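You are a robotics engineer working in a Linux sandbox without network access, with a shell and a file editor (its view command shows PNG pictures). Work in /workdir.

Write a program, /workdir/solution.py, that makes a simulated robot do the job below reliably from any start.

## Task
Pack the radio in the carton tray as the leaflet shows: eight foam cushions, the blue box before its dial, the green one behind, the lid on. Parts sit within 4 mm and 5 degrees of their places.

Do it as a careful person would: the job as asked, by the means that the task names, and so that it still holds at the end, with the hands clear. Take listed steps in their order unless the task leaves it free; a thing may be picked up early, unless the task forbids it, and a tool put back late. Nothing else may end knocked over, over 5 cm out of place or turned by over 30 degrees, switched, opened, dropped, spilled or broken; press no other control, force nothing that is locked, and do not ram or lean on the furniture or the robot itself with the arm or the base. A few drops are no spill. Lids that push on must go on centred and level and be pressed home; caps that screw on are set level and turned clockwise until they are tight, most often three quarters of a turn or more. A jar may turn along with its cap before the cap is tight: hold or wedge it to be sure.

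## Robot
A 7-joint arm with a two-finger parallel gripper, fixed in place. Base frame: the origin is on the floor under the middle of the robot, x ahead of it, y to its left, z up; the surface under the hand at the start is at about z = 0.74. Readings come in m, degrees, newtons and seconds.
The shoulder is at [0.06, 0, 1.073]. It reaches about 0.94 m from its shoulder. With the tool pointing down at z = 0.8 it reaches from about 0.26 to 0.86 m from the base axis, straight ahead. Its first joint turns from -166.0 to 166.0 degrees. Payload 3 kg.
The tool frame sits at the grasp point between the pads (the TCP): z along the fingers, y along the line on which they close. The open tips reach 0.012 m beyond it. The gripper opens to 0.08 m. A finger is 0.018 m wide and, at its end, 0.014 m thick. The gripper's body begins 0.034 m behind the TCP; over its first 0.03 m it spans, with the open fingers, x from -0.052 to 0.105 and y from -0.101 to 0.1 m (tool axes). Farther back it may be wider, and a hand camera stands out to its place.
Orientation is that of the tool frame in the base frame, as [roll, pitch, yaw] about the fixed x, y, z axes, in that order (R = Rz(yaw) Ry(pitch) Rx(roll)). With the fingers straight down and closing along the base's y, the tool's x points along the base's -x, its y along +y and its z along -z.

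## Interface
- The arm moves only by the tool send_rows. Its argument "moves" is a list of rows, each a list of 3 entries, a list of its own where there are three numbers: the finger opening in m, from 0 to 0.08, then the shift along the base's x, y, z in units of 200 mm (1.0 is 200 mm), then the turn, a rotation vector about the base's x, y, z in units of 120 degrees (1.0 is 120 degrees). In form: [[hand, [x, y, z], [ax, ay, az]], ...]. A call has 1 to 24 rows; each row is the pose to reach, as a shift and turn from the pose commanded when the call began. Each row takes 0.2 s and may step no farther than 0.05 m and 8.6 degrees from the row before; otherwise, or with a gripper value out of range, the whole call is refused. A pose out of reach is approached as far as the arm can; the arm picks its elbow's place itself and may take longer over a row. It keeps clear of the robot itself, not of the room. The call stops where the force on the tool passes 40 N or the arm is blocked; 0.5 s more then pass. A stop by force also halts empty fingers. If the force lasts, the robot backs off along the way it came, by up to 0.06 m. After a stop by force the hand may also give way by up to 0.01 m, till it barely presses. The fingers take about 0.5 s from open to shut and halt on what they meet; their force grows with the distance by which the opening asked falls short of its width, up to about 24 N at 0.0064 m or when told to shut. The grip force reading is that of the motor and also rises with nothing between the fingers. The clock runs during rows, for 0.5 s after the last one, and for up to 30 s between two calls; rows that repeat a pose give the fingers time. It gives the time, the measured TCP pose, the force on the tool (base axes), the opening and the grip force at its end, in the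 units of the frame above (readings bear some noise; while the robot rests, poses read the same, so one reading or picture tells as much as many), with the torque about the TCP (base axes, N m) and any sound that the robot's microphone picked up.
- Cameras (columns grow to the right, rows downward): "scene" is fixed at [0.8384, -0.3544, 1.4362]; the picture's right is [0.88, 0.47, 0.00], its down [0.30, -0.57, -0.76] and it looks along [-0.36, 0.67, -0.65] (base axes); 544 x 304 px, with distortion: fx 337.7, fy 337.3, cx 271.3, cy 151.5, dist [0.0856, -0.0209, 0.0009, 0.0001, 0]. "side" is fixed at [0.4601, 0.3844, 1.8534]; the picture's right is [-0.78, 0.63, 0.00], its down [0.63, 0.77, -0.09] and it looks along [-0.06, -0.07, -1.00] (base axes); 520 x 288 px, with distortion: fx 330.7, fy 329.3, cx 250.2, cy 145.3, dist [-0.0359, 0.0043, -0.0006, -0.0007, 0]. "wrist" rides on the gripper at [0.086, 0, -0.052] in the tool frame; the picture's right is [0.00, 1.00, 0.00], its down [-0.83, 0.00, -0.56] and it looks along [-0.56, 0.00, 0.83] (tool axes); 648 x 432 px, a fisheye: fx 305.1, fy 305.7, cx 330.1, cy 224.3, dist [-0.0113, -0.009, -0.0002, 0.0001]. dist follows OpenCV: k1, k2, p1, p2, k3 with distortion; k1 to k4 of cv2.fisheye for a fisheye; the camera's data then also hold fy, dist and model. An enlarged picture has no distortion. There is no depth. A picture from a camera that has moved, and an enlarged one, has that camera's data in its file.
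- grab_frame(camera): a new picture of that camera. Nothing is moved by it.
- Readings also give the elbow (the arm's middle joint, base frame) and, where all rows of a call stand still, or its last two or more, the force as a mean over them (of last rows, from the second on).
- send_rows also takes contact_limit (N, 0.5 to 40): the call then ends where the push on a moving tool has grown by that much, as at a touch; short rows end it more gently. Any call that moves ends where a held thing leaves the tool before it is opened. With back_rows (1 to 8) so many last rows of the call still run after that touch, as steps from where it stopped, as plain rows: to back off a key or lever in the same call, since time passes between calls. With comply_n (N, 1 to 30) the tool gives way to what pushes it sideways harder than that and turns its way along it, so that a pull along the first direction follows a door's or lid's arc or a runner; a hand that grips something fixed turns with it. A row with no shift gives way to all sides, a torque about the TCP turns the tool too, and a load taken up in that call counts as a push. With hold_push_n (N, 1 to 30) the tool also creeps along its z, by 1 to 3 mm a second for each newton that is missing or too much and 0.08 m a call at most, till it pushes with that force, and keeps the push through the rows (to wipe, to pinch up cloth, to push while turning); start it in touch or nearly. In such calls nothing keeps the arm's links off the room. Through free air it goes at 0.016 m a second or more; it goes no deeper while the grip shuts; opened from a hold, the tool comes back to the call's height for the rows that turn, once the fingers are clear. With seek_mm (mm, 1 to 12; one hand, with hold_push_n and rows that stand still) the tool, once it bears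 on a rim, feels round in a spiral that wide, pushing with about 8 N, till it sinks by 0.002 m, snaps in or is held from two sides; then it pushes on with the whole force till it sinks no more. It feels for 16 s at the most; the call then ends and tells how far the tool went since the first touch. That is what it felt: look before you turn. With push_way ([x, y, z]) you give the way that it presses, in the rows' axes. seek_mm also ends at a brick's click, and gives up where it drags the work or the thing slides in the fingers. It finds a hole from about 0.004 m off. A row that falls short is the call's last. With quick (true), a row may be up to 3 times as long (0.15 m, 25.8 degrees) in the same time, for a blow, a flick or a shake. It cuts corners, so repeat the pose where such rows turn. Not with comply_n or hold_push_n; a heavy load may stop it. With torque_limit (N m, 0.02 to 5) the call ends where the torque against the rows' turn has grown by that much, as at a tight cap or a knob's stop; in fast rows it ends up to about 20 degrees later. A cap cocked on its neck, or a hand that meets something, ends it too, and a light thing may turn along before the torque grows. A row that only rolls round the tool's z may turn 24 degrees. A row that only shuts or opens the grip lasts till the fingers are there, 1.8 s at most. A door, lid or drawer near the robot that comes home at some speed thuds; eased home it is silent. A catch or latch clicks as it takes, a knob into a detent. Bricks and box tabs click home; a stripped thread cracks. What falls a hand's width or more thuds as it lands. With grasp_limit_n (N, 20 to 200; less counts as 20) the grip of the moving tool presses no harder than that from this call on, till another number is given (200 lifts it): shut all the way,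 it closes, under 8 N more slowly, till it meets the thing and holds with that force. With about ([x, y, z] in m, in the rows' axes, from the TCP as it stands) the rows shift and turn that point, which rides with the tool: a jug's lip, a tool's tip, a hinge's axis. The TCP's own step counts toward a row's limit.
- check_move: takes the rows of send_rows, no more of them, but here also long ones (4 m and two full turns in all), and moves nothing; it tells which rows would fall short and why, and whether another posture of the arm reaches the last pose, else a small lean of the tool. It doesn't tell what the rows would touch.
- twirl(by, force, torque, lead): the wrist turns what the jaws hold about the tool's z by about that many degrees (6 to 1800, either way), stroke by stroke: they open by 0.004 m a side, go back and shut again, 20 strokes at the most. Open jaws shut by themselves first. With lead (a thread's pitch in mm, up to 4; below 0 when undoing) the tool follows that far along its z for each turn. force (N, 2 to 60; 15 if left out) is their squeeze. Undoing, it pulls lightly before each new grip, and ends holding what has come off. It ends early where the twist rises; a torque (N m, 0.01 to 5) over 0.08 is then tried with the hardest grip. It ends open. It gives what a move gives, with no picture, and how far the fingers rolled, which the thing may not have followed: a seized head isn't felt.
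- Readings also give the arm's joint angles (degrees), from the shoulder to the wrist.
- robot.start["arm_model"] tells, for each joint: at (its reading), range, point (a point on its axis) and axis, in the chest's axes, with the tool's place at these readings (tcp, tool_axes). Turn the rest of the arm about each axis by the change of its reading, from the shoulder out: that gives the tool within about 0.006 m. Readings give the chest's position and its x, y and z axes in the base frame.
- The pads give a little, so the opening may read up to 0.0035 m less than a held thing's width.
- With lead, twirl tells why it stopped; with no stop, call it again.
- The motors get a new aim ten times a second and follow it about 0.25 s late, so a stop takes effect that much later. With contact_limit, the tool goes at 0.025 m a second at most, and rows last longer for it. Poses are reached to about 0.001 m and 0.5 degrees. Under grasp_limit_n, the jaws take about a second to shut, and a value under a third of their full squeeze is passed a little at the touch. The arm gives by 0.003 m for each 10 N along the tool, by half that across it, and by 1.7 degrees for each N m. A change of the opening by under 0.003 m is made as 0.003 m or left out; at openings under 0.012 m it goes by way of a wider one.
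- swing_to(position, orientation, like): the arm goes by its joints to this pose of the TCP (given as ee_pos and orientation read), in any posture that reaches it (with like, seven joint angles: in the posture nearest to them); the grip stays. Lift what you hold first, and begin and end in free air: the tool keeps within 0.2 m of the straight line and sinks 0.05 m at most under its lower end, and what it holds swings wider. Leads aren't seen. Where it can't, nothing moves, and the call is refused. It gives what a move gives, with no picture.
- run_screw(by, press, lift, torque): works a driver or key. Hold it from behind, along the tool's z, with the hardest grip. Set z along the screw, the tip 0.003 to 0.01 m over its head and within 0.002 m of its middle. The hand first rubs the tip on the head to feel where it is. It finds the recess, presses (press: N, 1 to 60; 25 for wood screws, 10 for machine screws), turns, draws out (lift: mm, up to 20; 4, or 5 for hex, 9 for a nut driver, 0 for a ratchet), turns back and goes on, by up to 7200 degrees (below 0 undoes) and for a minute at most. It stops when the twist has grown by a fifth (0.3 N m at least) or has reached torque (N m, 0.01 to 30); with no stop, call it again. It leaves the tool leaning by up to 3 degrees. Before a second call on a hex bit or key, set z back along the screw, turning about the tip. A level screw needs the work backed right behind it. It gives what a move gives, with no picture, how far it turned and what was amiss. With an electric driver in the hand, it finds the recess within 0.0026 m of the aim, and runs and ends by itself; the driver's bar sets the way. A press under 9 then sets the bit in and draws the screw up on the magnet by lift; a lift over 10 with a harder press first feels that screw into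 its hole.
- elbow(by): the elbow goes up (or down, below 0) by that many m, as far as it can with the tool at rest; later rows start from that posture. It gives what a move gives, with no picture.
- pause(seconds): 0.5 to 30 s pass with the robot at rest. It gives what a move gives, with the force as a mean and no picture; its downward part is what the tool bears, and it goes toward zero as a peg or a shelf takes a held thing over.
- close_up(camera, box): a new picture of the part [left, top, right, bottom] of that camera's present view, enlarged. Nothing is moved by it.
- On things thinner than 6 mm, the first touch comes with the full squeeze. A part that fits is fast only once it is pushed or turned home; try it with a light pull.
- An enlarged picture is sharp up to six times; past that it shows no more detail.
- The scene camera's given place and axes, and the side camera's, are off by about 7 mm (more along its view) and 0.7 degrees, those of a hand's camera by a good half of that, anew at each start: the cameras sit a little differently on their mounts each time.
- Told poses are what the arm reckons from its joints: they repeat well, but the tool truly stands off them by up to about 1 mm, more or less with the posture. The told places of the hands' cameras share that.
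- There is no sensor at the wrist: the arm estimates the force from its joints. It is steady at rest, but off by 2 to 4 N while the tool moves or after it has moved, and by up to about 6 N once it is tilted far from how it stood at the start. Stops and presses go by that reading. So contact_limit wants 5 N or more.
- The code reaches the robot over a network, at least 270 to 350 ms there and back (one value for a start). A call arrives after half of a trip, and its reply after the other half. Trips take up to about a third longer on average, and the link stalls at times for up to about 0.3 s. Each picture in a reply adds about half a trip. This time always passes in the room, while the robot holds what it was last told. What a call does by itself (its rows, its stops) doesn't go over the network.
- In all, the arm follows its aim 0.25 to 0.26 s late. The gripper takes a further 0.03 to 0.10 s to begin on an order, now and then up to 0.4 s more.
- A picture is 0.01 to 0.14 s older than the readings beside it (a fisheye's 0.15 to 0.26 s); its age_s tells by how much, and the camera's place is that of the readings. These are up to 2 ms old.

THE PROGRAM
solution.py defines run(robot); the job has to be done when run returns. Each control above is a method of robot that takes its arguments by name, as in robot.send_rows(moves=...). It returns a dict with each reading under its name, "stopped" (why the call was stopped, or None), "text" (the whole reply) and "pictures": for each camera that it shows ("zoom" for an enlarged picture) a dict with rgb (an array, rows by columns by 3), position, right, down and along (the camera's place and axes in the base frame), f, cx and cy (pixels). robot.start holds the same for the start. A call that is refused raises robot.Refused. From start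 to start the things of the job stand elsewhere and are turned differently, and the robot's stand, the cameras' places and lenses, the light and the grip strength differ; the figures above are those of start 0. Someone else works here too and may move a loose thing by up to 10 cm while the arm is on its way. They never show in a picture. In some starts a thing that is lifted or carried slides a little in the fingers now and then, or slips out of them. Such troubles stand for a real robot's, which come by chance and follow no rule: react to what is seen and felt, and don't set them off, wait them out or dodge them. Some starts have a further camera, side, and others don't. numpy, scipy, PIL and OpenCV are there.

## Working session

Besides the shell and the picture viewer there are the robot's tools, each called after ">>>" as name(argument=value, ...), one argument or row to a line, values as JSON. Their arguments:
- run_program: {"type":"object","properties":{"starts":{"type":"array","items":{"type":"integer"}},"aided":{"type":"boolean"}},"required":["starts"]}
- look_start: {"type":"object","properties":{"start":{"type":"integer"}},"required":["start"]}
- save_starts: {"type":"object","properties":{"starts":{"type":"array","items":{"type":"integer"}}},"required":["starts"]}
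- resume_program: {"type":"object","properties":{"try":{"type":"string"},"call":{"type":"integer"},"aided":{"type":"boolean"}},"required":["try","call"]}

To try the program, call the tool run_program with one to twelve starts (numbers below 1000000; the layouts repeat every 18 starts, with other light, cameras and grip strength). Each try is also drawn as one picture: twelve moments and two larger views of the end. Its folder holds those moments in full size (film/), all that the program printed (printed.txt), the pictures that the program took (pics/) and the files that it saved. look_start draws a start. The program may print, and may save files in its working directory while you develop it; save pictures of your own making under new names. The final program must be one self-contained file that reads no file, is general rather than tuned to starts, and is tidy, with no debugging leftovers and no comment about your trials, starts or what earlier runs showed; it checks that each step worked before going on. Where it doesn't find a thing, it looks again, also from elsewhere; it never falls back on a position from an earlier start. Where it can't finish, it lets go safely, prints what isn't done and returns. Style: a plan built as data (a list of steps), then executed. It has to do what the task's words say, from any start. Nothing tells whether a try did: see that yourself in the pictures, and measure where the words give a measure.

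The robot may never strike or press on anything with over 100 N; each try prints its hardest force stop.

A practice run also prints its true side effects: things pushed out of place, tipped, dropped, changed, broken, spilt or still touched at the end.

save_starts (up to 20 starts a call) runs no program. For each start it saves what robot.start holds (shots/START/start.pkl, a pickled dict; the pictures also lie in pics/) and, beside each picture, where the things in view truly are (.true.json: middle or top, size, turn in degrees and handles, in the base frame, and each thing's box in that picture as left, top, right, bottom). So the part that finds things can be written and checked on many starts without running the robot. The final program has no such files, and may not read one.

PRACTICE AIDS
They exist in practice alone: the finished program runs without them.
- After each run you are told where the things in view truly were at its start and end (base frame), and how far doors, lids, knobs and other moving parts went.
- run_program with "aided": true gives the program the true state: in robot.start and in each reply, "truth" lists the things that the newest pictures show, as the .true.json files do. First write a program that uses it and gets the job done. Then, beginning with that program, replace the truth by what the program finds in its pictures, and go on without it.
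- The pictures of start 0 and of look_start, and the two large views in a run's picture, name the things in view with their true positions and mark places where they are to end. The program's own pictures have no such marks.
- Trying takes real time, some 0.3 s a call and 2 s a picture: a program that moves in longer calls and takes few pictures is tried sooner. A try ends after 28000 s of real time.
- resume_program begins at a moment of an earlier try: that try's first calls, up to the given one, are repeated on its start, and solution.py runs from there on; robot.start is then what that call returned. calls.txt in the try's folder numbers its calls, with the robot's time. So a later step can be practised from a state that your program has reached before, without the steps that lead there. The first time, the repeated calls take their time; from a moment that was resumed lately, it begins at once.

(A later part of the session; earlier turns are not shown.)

```bash
cd /workdir && ls && wc -l src/*.py dev/*.py && cat src/10_base.py src/20_shapes.py
```

```text
build.sh
dev
pics
runs
shots
solution.py
src
start0
v
   98 src/10_base.py
   93 src/20_shapes.py
  250 src/30_vision.py
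  101 src/40_arm.py
  175 src/50_scene.py
  234 src/60_steps.py
   27 dev/col.py
   65 dev/geo.py
   73 dev/hook.py
   47 dev/lib.py
   11 dev/m2.py
   55 dev/measure.py
   35 dev/mini.py
   14 dev/mont.py
   13 dev/show.py
    8 dev/showset.py
   17 dev/t1.py
   18 dev/t2.py
    5 dev/t3.py
   19 dev/t4.py
   15 dev/t5.py
    8 dev/t6.py
   28 dev/x1.py
   42 dev/x2.py
 1451 total
"""Packs the radio in its carton tray: cushions, radio, boxes, cushions, lid.

Every part is found in the wrist camera's pictures by fitting the edges of a block model to it.
Poses are 4 x 4 matrices; lengths are in metres and angles in radians.
"""
import itertools
from collections import namedtuple
from dataclasses import dataclass

import cv2
import numpy as np
from numpy.linalg import inv, norm
from scipy.optimize import least_squares
from scipy.spatial.transform import Rotation

MM = 0.001
DEG = np.pi / 180
TABLE_Z = 0.74


class Trouble(Exception):
    """A step can't be finished."""


# ---------------------------------------------------------------- geometry

def pose(shift=(0, 0, 0), turn=(0, 0, 0)):
    matrix = np.eye(4)
    matrix[:3, :3] = Rotation.from_rotvec(turn).as_matrix()
    matrix[:3, 3] = shift
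    return matrix


def upright(x, y, z, yaw=0.0):
    return pose((x, y, z), (0, 0, yaw))


def raised(frame, height):
    return pose((0, 0, height)) @ frame


def levelled(frame, height):
    return upright(*frame[:2, 3], height, yaw_of(frame))


def motion(frame, change):
    """What a change along the frame's axes (shift, turn and a stretch along y) does in the base frame."""
    return frame @ pose(change[:3], change[3:6]) @ np.diag([1, 1 + change[6], 1, 1]) @ inv(frame)


def apply(frame, points):
    return np.asarray(points) @ frame[:3, :3].T + frame[:3, 3]


def turn_of(frame):
    return Rotation.from_matrix(frame[:3, :3]).as_rotvec()


def yaw_of(frame):
    return np.arctan2(frame[1, 0] - frame[0, 1], frame[0, 0] + frame[1, 1])


def lean_of(frame):
    return np.arccos(min(abs(frame[2, 2]), 1.0))


def wrap(angle, period=2 * np.pi):
    return (angle + period / 2) % period - period / 2


def unit(vectors):
    return vectors / (norm(vectors, axis=-1, keepdims=True) + 1e-12)


def block(x0, x1, y0, y1, z0, z1):
    """The lower and upper corner of a block whose bounds are given in millimetres."""
    return np.sort([[x0, y0, z0], [x1, y1, z1]], axis=0) * MM


def slab(length, width, z0, z1):
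    return block(-length / 2, length / 2, -width / 2, width / 2, z0, z1)


def inside(points, blocks):
    points = points[..., None, :]
    return ((points > blocks[:, 0]) & (points < blocks[:, 1])).all(axis=-1).any(axis=-1)


def blocked(points, eye, blocks):
    """Tells for each point whether one of the blocks lies between it and the eye."""
    rays = (eye - points + 1e-9)[:, None]
    first = (blocks[:, 0] - points[:, None]) / rays
    second = (blocks[:, 1] - points[:, None]) / rays
    enter = np.minimum(first, second).max(axis=2)
    leave = np.maximum(first, second).min(axis=2)
    return ((leave > np.maximum(enter, 0)) & (enter < 1)).any(axis=1)


# ---------------------------------------------------------------- the parts

Edges = namedtuple("Edges", "points along first second convex")


def edges_of(blocks, spacing):
    """Points on the edges of joined blocks, with each edge's direction and its two faces' normals."""
    quadrants = np.array(list(itertools.product((-1, 1), repeat=2)))
    found = []
    for (low, high), axis, corner in itertools.product(blocks, range(3), quadrants):
        axes = np.roll(np.eye(3), -axis, axis=0)
        count = int((high - low)[axis] / spacing)
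        for number in range(count):
            point = low + (high - low) * (0.5 + np.r_[(number + 0.5) / count - 0.5, corner / 2] @ axes)
            solid = inside(point + 0.1 * MM * quadrants @ axes[1:], blocks)
            if solid.sum() in (1, 3):
                convex = solid.sum() == 1
                outward = -quadrants[solid][0] if convex else quadrants[~solid][0]
                found.append((point, axes[0], outward[0] * axes[1], outward[1] * axes[2], convex))
    return Edges(*map(np.array, zip(*found)))


class Shape:
    """A kind of part: blocks in a frame whose origin is in the middle of its underside.

    Its colour is a range of log(red / green) and one of log(blue / green). It looks the same from above
    after a turn by its period.
    """

    def __init__(self, name, blocks, colour, rounding=0.4, period=180, handle=()):
        self.name = name
        self.blocks = np.array([*blocks, *handle])
        self.size = np.ptp(np.concatenate(blocks), axis=0)
        self.colour = np.array(colour).T
        self.period = period * DEG
        self.edges = edges_of(self.blocks, norm(self.size) / 30)
        shares = np.array(list(itertools.product(np.linspace(0.15, 0.85, 5), np.linspace(0.2, 0.8, 3), [1])))
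        self.skin = np.concatenate([low + (high - low) * shares + (0, 0, 0.2 * MM) for low, high in blocks])
        self.rounding = np.where(self.edges.points[:, 2] < self.size[2] + MM, rounding * MM, 0) * self.edges.convex


def cap_blocks(plate, walls):
    return [slab(56, 56, *plate), block(-28, -10, -28, 28, *walls), block(-10, 28, -28, -10, *walls)]


def tray_blocks(length, width, wall, height):
    x, y = length / 2 - wall, width / 2 - wall
    ends = [block(side * x, side * length / 2, -width / 2, width / 2, 3.7, height) for side in (-1, 1)]
    sides = [block(-x, x, side * y, side * width / 2, 3.7, height) for side in (-1, 1)]
    return [slab(length, width, 0, 3.7)] + ends + sides


CARTON = ((0.08, 0.4), (-0.6, -0.17))
FOAM = ((-0.07, 0.07), (-0.1, 0.06))
TRAY = Shape("tray", tray_blocks(204, 154, 2.7, 33.6), CARTON)
LOW_CAP = Shape("cushion that opens upward", cap_blocks((0, 18), (18, 56)), FOAM, rounding=1.7, period=360)
HIGH_CAP = Shape("cushion that opens downward", cap_blocks((38, 56), (0, 38)), FOAM, rounding=1.7, period=90)
RADIO = Shape("radio", [slab(160, 110, 0, 90)], ((0.35, 1.6), (-0.3, 0.1)), rounding=5, handle=[slab(66, 16, 98, 106)])
BLUE_BOX = Shape("blue box", [slab(76, 15, 0, 120)], ((-1.4, -0.1), (0.15, 1.2)))
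GREEN_BOX = Shape("green box", [slab(76, 15, 0, 120)], ((-1.3, -0.33), (-0.9, -0.14)))
LID = Shape("lid", [slab(207, 157, 0, 26)], CARTON, handle=[slab(68, 16.5, 39, 47)])
RACK = Shape("rack", [slab(76, 40, 0, 22)], CARTON)
CAPS = (LOW_CAP, HIGH_CAP)


@dataclass(eq=False)
class Part:
    shape: Shape
    pose: np.ndarray

    @property
    def middle(self):
        return apply(self.pose, (0, 0, self.shape.size[2] / 2))


def moved(parts, move):
    return [Part(part.shape, move @ part.pose) for part in parts]


def touches(points, parts, aside, above):
    """Whether a point is in or under one of the parts, grown by these margins."""
    growth = [(-aside, -aside, -1), (aside, aside, above)]
    return any(inside(apply(inv(part.pose), points), part.shape.blocks + growth).any() for part in parts)


def hand_blocks(opening):
    """Both fingers, the gripper's body and the camera, in the tool's frame."""
    half = opening / MM / 2
    tips = [block(-9.5, 9.5, side * half, side * (half + 14), -10, 12) for side in (-1, 1)]
    roots = [block(-11, 11, side * half, side * (half + 27), -34, -10) for side in (-1, 1)]
    return np.array(tips + roots + [block(-52, 35, -102, 102, -100, -34), block(35, 105, -22, 22, -100, -34)])
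```

```bash
cd /workdir && cat src/30_vision.py src/40_arm.py
```

```text
# ---------------------------------------------------------------- seeing

Sight = namedtuple("Sight", "points pixels normals blur")
Fit = namedtuple("Fit", "parts score count change", defaults=[None])
BLURS = (4.0, 2.0, 1.0)
FEWEST_POINTS = 12


def freedom(shift, turn, stretch=1e-5):
    """How far a pose may be off: millimetres along and degrees about each axis, and a share of its width."""
    return np.r_[np.multiply(shift, MM), np.multiply(turn, DEG), stretch]


def sample(image, pixels):
    places = pixels.reshape(-1, pixels.shape[-2], 2).astype(np.float32)
    values = cv2.remap(image, places, None, cv2.INTER_LINEAR, borderMode=cv2.BORDER_REPLICATE)
    return values.reshape(pixels.shape[:-1] + image.shape[2:])


def doubled(normals):
    """Directions at twice their angle, so that opposite ones are alike."""
    return np.stack([normals[..., 0] ** 2 - normals[..., 1] ** 2, 2 * normals[..., 0] * normals[..., 1]], axis=-1)


def hue_of(rgb):
    logs = np.log(rgb + 12)
    return logs[..., [0, 2]] - logs[..., [1]]


def likeness(rgb, shape):
    """1 where the colour is the shape's, falling to 0 for other colours."""
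    hue = hue_of(rgb)
    return np.clip(1 - norm(hue - np.clip(hue, *shape.colour), axis=-1) / 0.06, 0, 1).astype(np.float32)


def grain_of(rgb):
    """The doubled normal of the edge at each pixel: of length 1 at a clear edge, short in a plain area."""
    layers = np.dstack([np.log(rgb.mean(axis=2) + 30), 1.5 * hue_of(cv2.GaussianBlur(rgb, None, 0.8))])
    slopes = np.stack([cv2.Sobel(layers, -1, 1, 0), cv2.Sobel(layers, -1, 0, 1)], axis=-1) / 8
    return doubled(slopes).sum(axis=2) / ((slopes ** 2).sum(axis=(2, 3))[..., None] + 0.015 ** 2)


def told_pose(picture):
    axes = np.column_stack([picture["right"], picture["down"], picture["along"]])
    return pose(picture["position"], Rotation.from_matrix(axes).as_rotvec())


class View:
    """A picture of the wrist camera, which is told to sit at mount on the tool and is off that by skew."""

    def __init__(self, picture, opening, mount, skew):
        self.rgb = cv2.GaussianBlur(picture["rgb"].astype(np.float32), None, 0.6)
        self.focus = np.array([picture["f"], picture["fy"]])
        self.centre = np.array([picture["cx"], picture["cy"]])
        self.bend = np.r_[picture["dist"][3::-1], 1]
        self.told = told_pose(picture)
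        self.camera = self.told @ skew
        self.tool = self.told @ inv(mount)
        self.hand = hand_blocks(opening)[:-1]
        grain = grain_of(self.rgb)
        self.grain = {blur: cv2.GaussianBlur(grain, None, blur) for blur in BLURS}

    def project(self, points, camera=None):
        local = apply(inv(self.camera if camera is None else camera), points)
        angle = np.arctan2(norm(local[..., :2], axis=-1), local[..., 2]).clip(max=1.3)
        return self.centre + self.focus * unit(local[..., :2]) * (angle * np.polyval(self.bend, angle ** 2))[..., None]

    def shows(self, points, parts=()):
        """Which points are in the picture, hidden neither by the hand nor by one of the parts."""
        pixels = self.project(points)
        shown = ((pixels > 4) & (pixels < np.subtract(self.rgb.shape[1::-1], 5))).all(axis=1)
        shown &= norm((pixels - self.centre) / self.focus, axis=1) < 56 * DEG
        for frame, blocks in [(self.tool, self.hand)] + [(part.pose, part.shape.blocks) for part in parts]:
            back = inv(frame)
            shown[shown] = ~blocked(apply(back, points[shown]), apply(back, self.camera[:3, 3]), blocks)
        return shown

    def edges(self, part, everything):
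        """The part's edge points that are in view; a rounded edge is seen where the line of sight grazes it."""
        points, along, first, second, convex = part.shape.edges
        rays = apply(inv(part.pose), self.camera[:3, 3]) - points
        facing = np.column_stack([(unit(rays) * first).sum(axis=1), (unit(rays) * second).sum(axis=1)])
        outline = convex & (facing.prod(axis=1) < 0)
        outward = unit(np.where(outline[:, None], abs(facing[:, 1:]) * first + abs(facing[:, :1]) * second,
                                first + second))
        seen = outline | (facing.min(axis=1) > 0.05)
        seen &= self.shows(apply(part.pose, points + 0.2 * MM * (first + second)), everything)
        points = apply(part.pose, points + part.shape.rounding[:, None] * (outward - first - second))[seen]
        pixels = self.project(points)
        ways = unit(self.project(points + MM * along[seen] @ part.pose[:3, :3].T) - pixels)
        blur = 0.5 * part.shape.rounding * ~outline * self.focus[0] / norm(rays, axis=1)
        return Sight(points, pixels, ways[:, ::-1] * (1, -1), blur[seen])

    def sight(self, parts, others):
        return Sight(*map(np.concatenate, zip(*[self.edges(part, [*parts, *others]) for part in parts])))

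    def agreement(self, sight, blur=BLURS[-1], shifts=0):
        """For each point, how well the picture has an edge there that runs the right way."""
        return (sample(self.grain[blur], sight.pixels + shifts) * doubled(sight.normals)).sum(axis=-1)

    def snap(self, sight, reach):
        """Moves the sight's pixels across their edges onto the picture's; drops those that meet none."""
        steps = np.arange(-reach - 1, reach + 1.1, 0.5)
        across = sight.pixels[:, None] + steps[:, None] * sight.normals[:, None]
        ways = sight.normals[:, None, ::-1] * (1, -1)
        lines = np.mean([sample(self.rgb, across + side * ways) for side in (-3, -1.5, 0, 1.5, 3)], axis=0)
        slope = norm(lines[:, 2:] - lines[:, :-2], axis=-1) / (norm(lines.mean(axis=1), axis=-1)[:, None] + 50)
        before, here, after = slope[:, :-2], slope[:, 1:-1], slope[:, 2:]
        peaks = ((here >= before) & (here > after)) * here * np.exp(-2 * (steps[2:-2] / reach) ** 2)
        best = np.arange(len(peaks)), peaks.argmax(axis=1)
        offsets = steps[2:-2][best[1]] + 0.25 * ((after - before) / (abs(2 * here - before - after) + 1e-9))[best]
        met = peaks[best] > 0.01
        blur = np.hypot(sight.blur, 0.03 / (here[best] + 1e-9))
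        return Sight(sight.points[met], (sight.pixels + offsets[:, None] * sight.normals)[met],
                     sight.normals[met], blur[met])

    def misfit(self, sight, move, camera=None):
        gaps = self.project(apply(move, sight.points), camera) - sight.pixels
        return (gaps * sight.normals).sum(axis=1) / np.hypot(0.8, sight.blur)


def best_change(errors, spread, first):
    """The change, expected to be of about the size of spread, that makes all errors but the stray ones small."""
    def costs(scaled):
        gaps = errors(scaled * spread)
        return np.r_[np.sign(gaps) * np.sqrt(np.log1p(gaps ** 2)), scaled]

    return least_squares(costs, first / spread, xtol=1e-4, ftol=1e-4, max_nfev=25).x * spread


def search(view, sight, spread, frame):
    """Tries many changes of pose, ever closer to those that agree best with the picture."""
    slopes = 10 * np.array([view.project(apply(motion(frame, change), sight.points)) - sight.pixels
                            for change in np.diag(spread / 10)])
    pixels_moved = np.sqrt(((slopes * sight.normals).sum(axis=2) ** 2).mean(axis=1)) + 1e-6
    random = np.random.default_rng(0)
    tries = np.vstack([0 * spread, random.normal(size=(1500, len(spread)))])
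    for blur in np.repeat(BLURS, 2):
        scores = view.agreement(sight, blur, np.tensordot(tries, slopes, 1)).mean(axis=1)
        best = tries[np.argsort(0.003 * (tries ** 2).sum(axis=1) - scores)[:30]]
        jitter = random.normal(size=(600, len(spread))) * np.minimum(0.6 * blur / pixels_moved, 0.4)
        tries = np.vstack([best, np.repeat(best, 20, axis=0) + jitter])
    return best[0] * spread


def judge(view, parts, others):
    """Scores parts where they are taken to be, from 0 to 1, by their edges and their upper faces' colour."""
    sight = view.sight(parts, others)
    if len(sight.points) < FEWEST_POINTS:
        return Fit(parts, 0.0, 0)
    colours = []
    for part in parts:
        skin = apply(part.pose, part.shape.skin)
        colours.extend(likeness(sample(view.rgb, view.project(skin)), part.shape)[view.shows(skin, [*parts, *others])])
    colour = min(np.mean(colours) / 0.6, 1) if len(colours) > 3 else 1
    return Fit(parts, view.agreement(sight).mean() * colour, len(sight.points))


def evidence(found):
    """Grows with each edge point that the picture bears out and falls with each that it doesn't."""
    return (found.score - 0.35) * found.count


def fit(view, parts, others, spread, frame=None):
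    """Moves the parts, as one body and by about spread along the frame's axes, to where the picture has them."""
    frame = parts[0].pose if frame is None else frame
    change = 0 * spread
    for reach in (None, 4, 3, 2):
        move = motion(frame, change)
        sight = view.sight(moved(parts, move), others)
        if len(sight.points) < FEWEST_POINTS:
            break
        if reach is None:
            change = search(view, sight, spread, frame)
        else:
            sight = view.snap(sight, reach)
            change = best_change(lambda new: view.misfit(sight, motion(frame, new) @ inv(move)), spread, change)
    return judge(view, moved(parts, motion(frame, change)), others)._replace(change=change)


def guises(part):
    """What else a part with this outline could be: a cushion may open up or down, towards any corner."""
    if part.shape not in CAPS:
        return [part]
    return [Part(shape, part.pose @ upright(0, 0, 0, quarter * 90 * DEG)) for shape in CAPS for quarter in range(4)]


def recognise(view, part, others, spread):
    """Fits a loose part, then takes the guise that the picture bears out best."""
    found = fit(view, [part], others, spread)
    likeliest = sorted(guises(found.parts[0]), key=lambda guise: -evidence(judge(view, [guise], others)))
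    return max([fit(view, [guise], others, spread / 3) for guise in likeliest[:2]], key=evidence)


def spot(view, shape, count):
    """Likely poses of such a part on the table, found by its top face in a picture redrawn as from above."""
    step = max(shape.size[0] / 45, 2 * MM)
    level = TABLE_Z + 5 * MM + shape.size[2]
    eye, along = view.camera[:3, 3], view.camera[:3, 2]
    extent = np.arange(-1.1, 1.1, step / (eye[2] - level)) * (eye[2] - level)
    x, y = np.meshgrid(*[extent + eye[axis] + along[axis] * (eye[2] - level) for axis in (0, 1)])
    places = np.dstack([x, y, np.full_like(x, level)])
    blurred = cv2.GaussianBlur(view.rgb, None, 0.3 * step * view.focus[0] / (eye[2] - level))
    above = sample(blurred, view.project(places))
    shown = view.shows(places.reshape(-1, 3)).reshape(x.shape).astype(np.float32)
    grain = cv2.GaussianBlur(grain_of(above), None, 1.0) * shown[..., None]
    layers = [grain[..., 0], grain[..., 1], likeness(above, shape) * shown]

    outline = abs(shape.edges.points[:, 2] - shape.size[2]) < 0.5 * MM
    radius = int(norm(shape.size[:2]) / 2 / step) + 1
    cells = np.dstack([*np.meshgrid(*[np.arange(-radius, radius + 1) * step] * 2), np.zeros((2 * radius + 1,) * 2)])
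    yaws = np.arange(0, shape.period, 6 * DEG)
    scores = []
    for yaw in yaws:
        turn = upright(0, 0, 0, yaw)
        columns, rows = (apply(turn, shape.edges.points[outline])[:, :2] / step + radius).round().astype(int).T
        rim = np.zeros(cells.shape[:2] + (2,))
        np.add.at(rim, (rows, columns), -doubled(apply(turn, shape.edges.along[outline])) / outline.sum())
        face = (abs(apply(inv(turn), cells)[..., :2]) < shape.size[:2] / 2 - step).all(axis=-1)
        first, second, colour = (cv2.filter2D(layer, -1, kernel, borderType=cv2.BORDER_CONSTANT)
                                 for layer, kernel in zip(layers, (rim[..., 0], rim[..., 1], face / face.sum())))
        scores.append((first + second) * colour)
    best, best_yaw = np.max(scores, axis=0), yaws[np.argmax(scores, axis=0)]
    poses = []
    while len(poses) < count and best.max() > 0.12:
        peak = np.unravel_index(best.argmax(), best.shape)
        poses.append(upright(x[peak], y[peak], level - shape.size[2], best_yaw[peak]))
        best[np.hypot(x - x[peak], y - y[peak]) < 0.4 * shape.size[1]] = 0
    return poses


def calibrate(views, tray):
    """The camera's skew on its mount that makes views of the tray from several sides agree."""
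    sights = []
    for view in views:
        found = fit(view, [tray], [], freedom((5, 5, 4), (0.5, 0.5, 1.5)))
        if found.score > 0.6:
            sights.append((view, view.snap(view.sight(found.parts, []), 2), inv(found.parts[0].pose)))
    if len(sights) < 4:
        return None
    level = upright(*tray.pose[:2, 3], TABLE_Z, yaw_of(tray.pose))

    def errors(change):
        skew, tray_pose = pose(change[:3], change[3:6]), level @ upright(*change[6:8], 0, change[8])
        return np.concatenate([view.misfit(sight, tray_pose @ back, view.told @ skew) for view, sight, back in sights])

    change = best_change(errors, np.r_[freedom((4, 4, 6), (0.5, 0.5, 0.5))[:6], 0.01, 0.01, 3 * DEG], np.zeros(9))
    return pose(change[:3], change[3:6]) if np.median(abs(errors(change))) < 0.8 else None


# ---------------------------------------------------------------- the arm

SHOULDER = np.array([0.06, 0.0, 1.073])
FINGERS_DOWN = np.diag([-1.0, 1.0, -1.0, 1.0])
WIDE_OPEN = 0.08


def tool_at(position, heading, pitch=0.0):
    """Fingers down, the camera looking along the heading; a pitch above zero lifts the camera's side."""
    return upright(*position, heading) @ FINGERS_DOWN @ pose(turn=(0, pitch, 0))


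def bearing(position):
    return np.arctan2(position[1] - SHOULDER[1], position[0] - SHOULDER[0])


def wrist_turn(tool):
    """How far the last joint stands from the middle of its range."""
    return wrap(yaw_of(tool @ FINGERS_DOWN) - bearing(tool[:3, 3]) - 45 * DEG)


def reachable(tool):
    """Whether the arm gets there with a bent elbow and room left in the last joint."""
    flange = tool[:3, 3] - 0.207 * tool[:3, 2] - SHOULDER
    along = flange @ tool[:3, 2]
    stretch = np.hypot(along, norm(flange - along * tool[:3, 2]) - 0.088)
    return 0.24 < stretch < 0.705 and abs(wrist_turn(tool)) < 135 * DEG


def waypoints(start, goal, step):
    """Poses on the straight line to the goal, turning the way round that the last joint allows."""
    ends = []
    for tool in (start, goal):
        heading = wrist_turn(tool) + bearing(tool[:3, 3]) + 45 * DEG
        lean = turn_of(tool @ inv(tool_at((0, 0, 0), heading)))
        ends.append(np.r_[tool[:3, 3], heading, lean])
    change = ends[1] - ends[0]
    count = int(max(norm(change[:3]) / step, (abs(change[3]) + norm(change[4:])) / (8 * DEG))) + 1
    return [pose(at[:3], at[4:]) @ tool_at((0, 0, 0), at[3]) for at in np.linspace(*ends, count + 1)[1:]]


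class Arm:
    """Moves the tool to poses in the base frame.

    Rows count from the commanded pose, so that pose (aim) is kept here and checked against the readings.
    """

    def __init__(self, robot):
        self.robot = robot
        self.read(robot.start)
        self.aim = self.tool.copy()
        self.agreed = 1
        self.opening = WIDE_OPEN

    def read(self, reply):
        turn = Rotation.from_euler("xyz", reply["orientation"], degrees=True).as_rotvec()
        self.tool = pose(reply["ee_pos"], turn)
        self.width = reply["gripper_width"]
        self.force = np.array(reply["contact_force"])
        self.stopped = reply["stopped"]

    def send(self, poses, openings=None, **options):
        openings = [self.opening] * len(poses) if openings is None else openings
        rows = [[float(opening), ((to[:3, 3] - self.aim[:3, 3]) / 0.2).tolist(),
                 (turn_of(to @ inv(self.aim)) / (120 * DEG)).tolist()] for to, opening in zip(poses, openings)]
        self.opening = openings[-1]
        self.read(self.robot.send_rows(moves=rows, **options))
        self.aim = poses[-1].copy()
        if self.stopped or norm(self.tool[:3, 3] - self.aim[:3, 3]) > 6 * MM:
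            self.aim, self.agreed = self.tool.copy(), 0
            return False
        return True

    def move(self, *goals, step=0.04, touch=None, free=True):
        """Goes through the goals, and ends early at a push of touch newtons. Tells whether it arrived."""
        poses = [self.aim]
        for goal in goals:
            poses += waypoints(poses[-1], goal, step) + [goal]
        options = {"contact_limit": touch} if touch else {}
        for first in range(1, len(poses), 20):
            if not self.send(poses[first:first + 20], **options):
                return False
        if free:
            self.agreed += 1
            share = max(1 / self.agreed, 0.1)
            shift = share * (self.tool[:3, 3] - self.aim[:3, 3])
            self.aim[:3, :3] = pose(turn=share * turn_of(self.tool @ inv(self.aim)))[:3, :3] @ self.aim[:3, :3]
            self.aim[:3, 3] += shift
        return True

    def set_fingers(self, opening):
        self.send([self.aim], [opening])

    def ease_fingers(self, opening, goal):
        """Opens the fingers bit by bit on the short way to the goal."""
        shares = np.linspace(0, 1, 7)[1:]
        self.send([self.aim + share * (pose(goal[:3, 3] - self.aim[:3, 3]) @ self.aim - self.aim) for share in shares],
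                  self.width + shares * (opening - self.width))
```

```bash
cd /workdir && cat src/50_scene.py
```

```text
# ---------------------------------------------------------------- the scene

ROUGHLY = freedom((6, 6, 3), (0.2, 0.2, 4))
NEARBY = freedom((8, 8, 4), (1.5, 1.5, 5))
CLOSELY = freedom((3, 3, 1), (0.3, 0.3, 1.5))
ON_TABLE = freedom((3, 3, 0.7), (0.15, 0.15, 1.5))
IN_FINGERS = freedom((3, 1.2, 3), (1, 2.5, 1), 0.015)
GOOD_SCORE = 0.55
LOOKOUTS = ((0.62, (90, 60, 30, 0, -30)), (0.7, (-60, -35, -10, 15, 45, 75, 105)), (0.55, (130, 95, 55, 15, -25, -65, -100)))


def hand_points(opening):
    """Points on the outside of the hand's lower parts, in the tool's frame."""
    blocks = hand_blocks(opening)
    points = [edges_of(blocks[:4], 3 * MM).points]
    for low, high in blocks[4:]:
        points.append(np.mgrid[low[0]:high[0]:9j, low[1]:high[1]:17j, low[2]:high[2]:3j].reshape(3, -1).T)
    return np.concatenate(points)


def overlap(first, second):
    """Whether two parts on the table would stand in one another."""
    return any(touches(apply(one.pose, one.shape.skin) - (0, 0, 1e-3) - (0, 0, 0.1), [other], -MM, 0)
               for one, other in ((first, second), (second, first)))


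class Scene:
    """Knows where the parts are (loose, held or in the pack, which begins with the tray) and moves among them."""

    def __init__(self, robot, shapes):
        self.robot = robot
        self.arm = Arm(robot)
        self.mount = inv(self.arm.tool) @ told_pose(robot.start["pictures"]["wrist"])
        self.skew = np.eye(4)
        self.shapes = shapes
        self.loose, self.pack, self.racks = [], [], []
        self.held = self.grip = self.grip_width = None
        self.surveys = 0

    def standing(self, *but):
        return [part for part in self.loose + self.pack if part not in but]

    def is_clear(self, tools, opening, aside, above):
        """Whether the hand, with what it holds, keeps these margins from the parts and the table at all poses."""
        points = hand_points(opening)
        if self.held:
            points = np.vstack([points, apply(inv(self.grip), self.held.shape.edges.points)])
        points = np.concatenate([apply(tool, points) for tool in tools])
        return points[:, 2].min() > TABLE_Z + 10 * MM + above and not touches(points, self.standing() + self.racks, aside, above)

    def travel(self, goal):
        """Goes up, across and down to the goal, no higher than the parts on the way call for."""
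        start = self.arm.aim
        for height in np.arange(min(start[2, 3], goal[2, 3]), 1.2, 0.01):
            ends = [raised(end, max(height - end[2, 3], 0)) for end in (start, goal)]
            if self.is_clear(waypoints(*ends, 0.02), self.arm.opening, 15 * MM, 12 * MM):
                break
        return self.arm.move(*ends, goal, free=not self.held)

    def look(self):
        view = View(self.robot.grab_frame(camera="wrist")["pictures"]["wrist"], self.arm.width, self.mount, self.skew)
        if self.held:
            self.held.pose = view.tool @ inv(self.grip)
        return view

    def look_at(self, target, distance, headings, pitches=(0, -10, -20, -30)):
        """A view of the target from the first of the headings and pitches that the arm can take."""
        in_view = apply(self.mount, distance * np.array([0, -np.sin(8 * DEG), np.cos(8 * DEG)]))
        for pitch, heading in itertools.product(pitches, headings):
            tool = tool_at(target - apply(tool_at((0, 0, 0), heading, pitch * DEG), in_view), heading, pitch * DEG)
            if reachable(tool) and self.is_clear([tool], self.arm.opening, 15 * MM, 20 * MM) and self.travel(tool):
                return self.look()
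        return None

    def missing(self):
        """The shapes of the parts that aren't known to be anywhere; cushions may stand in for each other."""
        left = list(self.shapes)
        for part in self.standing():
            left.remove(next(shape for shape in (part.shape, *CAPS) if shape in left))
        return left

    def discover(self, views):
        """Adds the missing parts that the views show, the most evident ones first."""
        missing = self.missing()
        wanted = {shape: None for shape in missing + list(CAPS) * any(shape in CAPS for shape in missing)}
        fits = []
        for view, shape in itertools.product(views, wanted):
            for place in spot(view, shape, 8 if shape in CAPS else 3):
                if not any(overlap(Part(shape, place), part) for part in self.standing()):
                    fits.append(recognise(view, Part(shape, place), self.standing(), ROUGHLY))
        for found in sorted(fits, key=evidence, reverse=True):
            part, = found.parts
            lacking = any(guise.shape in self.missing() for guise in guises(part))
            if found.score > 0.5 and lacking and not any(overlap(part, other) for other in self.standing()):
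                self.loose.append(part)

    def survey(self):
        """Looks over the table for the missing parts, each time from other places."""
        radius, azimuths = LOOKOUTS[self.surveys % len(LOOKOUTS)]
        self.surveys += 1
        tools = [tool_at(apply(upright(*SHOULDER, azimuth * DEG), (radius, 0, 0.04)), azimuth * DEG, 12 * DEG)
                 for azimuth in azimuths]
        if norm(tools[-1] - self.arm.aim) < norm(tools[0] - self.arm.aim):
            tools.reverse()
        self.discover([self.look() for tool in tools if self.arm.move(raised(self.arm.aim, 1.113 - self.arm.aim[2, 3]), tool)])

    def inspect(self, part):
        """Looks closely at a loose part, across a corner, and notes what and where it is, or that it is gone."""
        corners = yaw_of(part.pose) + np.arange(45, 360, 90) * DEG
        headings = sorted(corners, key=lambda heading: abs(wrap(heading - bearing(part.middle))))
        view = self.look_at(part.middle, 0.12 + norm(part.shape.size), headings, (-10, -20, -30))
        self.loose.remove(part)
        found = view and recognise(view, part, self.standing(), NEARBY)
        if found and found.score > GOOD_SCORE:
            self.loose += found.parts
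            return found.parts[0]
        view = self.look_at(part.middle, 0.4, [bearing(part.middle)])
        self.discover([view] if view else [])
        return None

    def locate(self, shape):
        """The nearest loose part of that shape, freshly seen."""
        surveys = self.surveys
        for _ in range(12):
            known = sorted((part for part in self.loose if part.shape is shape), key=lambda part: norm(part.middle))
            if known:
                part = self.inspect(known[0])
                if part and part.shape is shape:
                    return part
            elif self.surveys < surveys + len(LOOKOUTS):
                self.survey()
        raise Trouble(f"no {shape.name} is to be seen")

    def begin(self):
        """Finds the tray, and by it how the camera sits on the hand."""
        for _ in range(3):
            tray = self.locate(TRAY)
            stations = ((-70, 0.3, 0), (-10, 0.22, -12), (45, 0.33, 15), (105, 0.22, 0), (165, 0.3, 0), (45, 0.24, -20))
            views = [self.look_at(tray.middle, distance, [bearing(tray.middle) + turn * DEG], [pitch])
                     for turn, distance, pitch in stations]
            skew = calibrate([view for view in views if view], tray)
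            if skew is not None:
                self.skew = skew
                tray = self.locate(TRAY)
                tray.pose = levelled(tray.pose, TABLE_Z)
                self.loose.remove(tray)
                self.pack = [tray]
                return
        raise Trouble("the views of the tray don't agree")

    def squashed(self, view):
        """The held part as the fingers squash it: it shrinks as a whole along the line on which they close."""
        share = min((self.arm.width + 0.3 * MM) / self.grip_width, 1)
        return Part(self.held.shape, view.tool @ np.diag([1, share, 1, 1]) @ inv(self.grip))

    def see_held(self, view):
        """Updates the grip from the view and tells whether the held part was seen."""
        found = fit(view, [self.squashed(view)], self.standing(), IN_FINGERS, view.tool)
        if found.score > GOOD_SCORE:
            self.grip = self.grip @ inv(pose(found.change[:3], found.change[3:6]))
            self.held.pose = view.tool @ inv(self.grip)
        return found.score > GOOD_SCORE

    def see_pack(self, view):
        """Updates the pack's place from the view and tells whether it was seen."""
        middle = raised(self.pack[0].pose, np.mean([part.middle[2] for part in self.pack]) - TABLE_Z)
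        others = self.loose + ([self.squashed(view)] if self.held else [])
        found = fit(view, self.pack, others, ON_TABLE, middle)
        if found.score < GOOD_SCORE or found.count < 50:
            return False
        for part in self.pack:
            part.pose = motion(middle, found.change * (1, 1, 0, 0, 0, 1, 0)) @ part.pose
        return True
```

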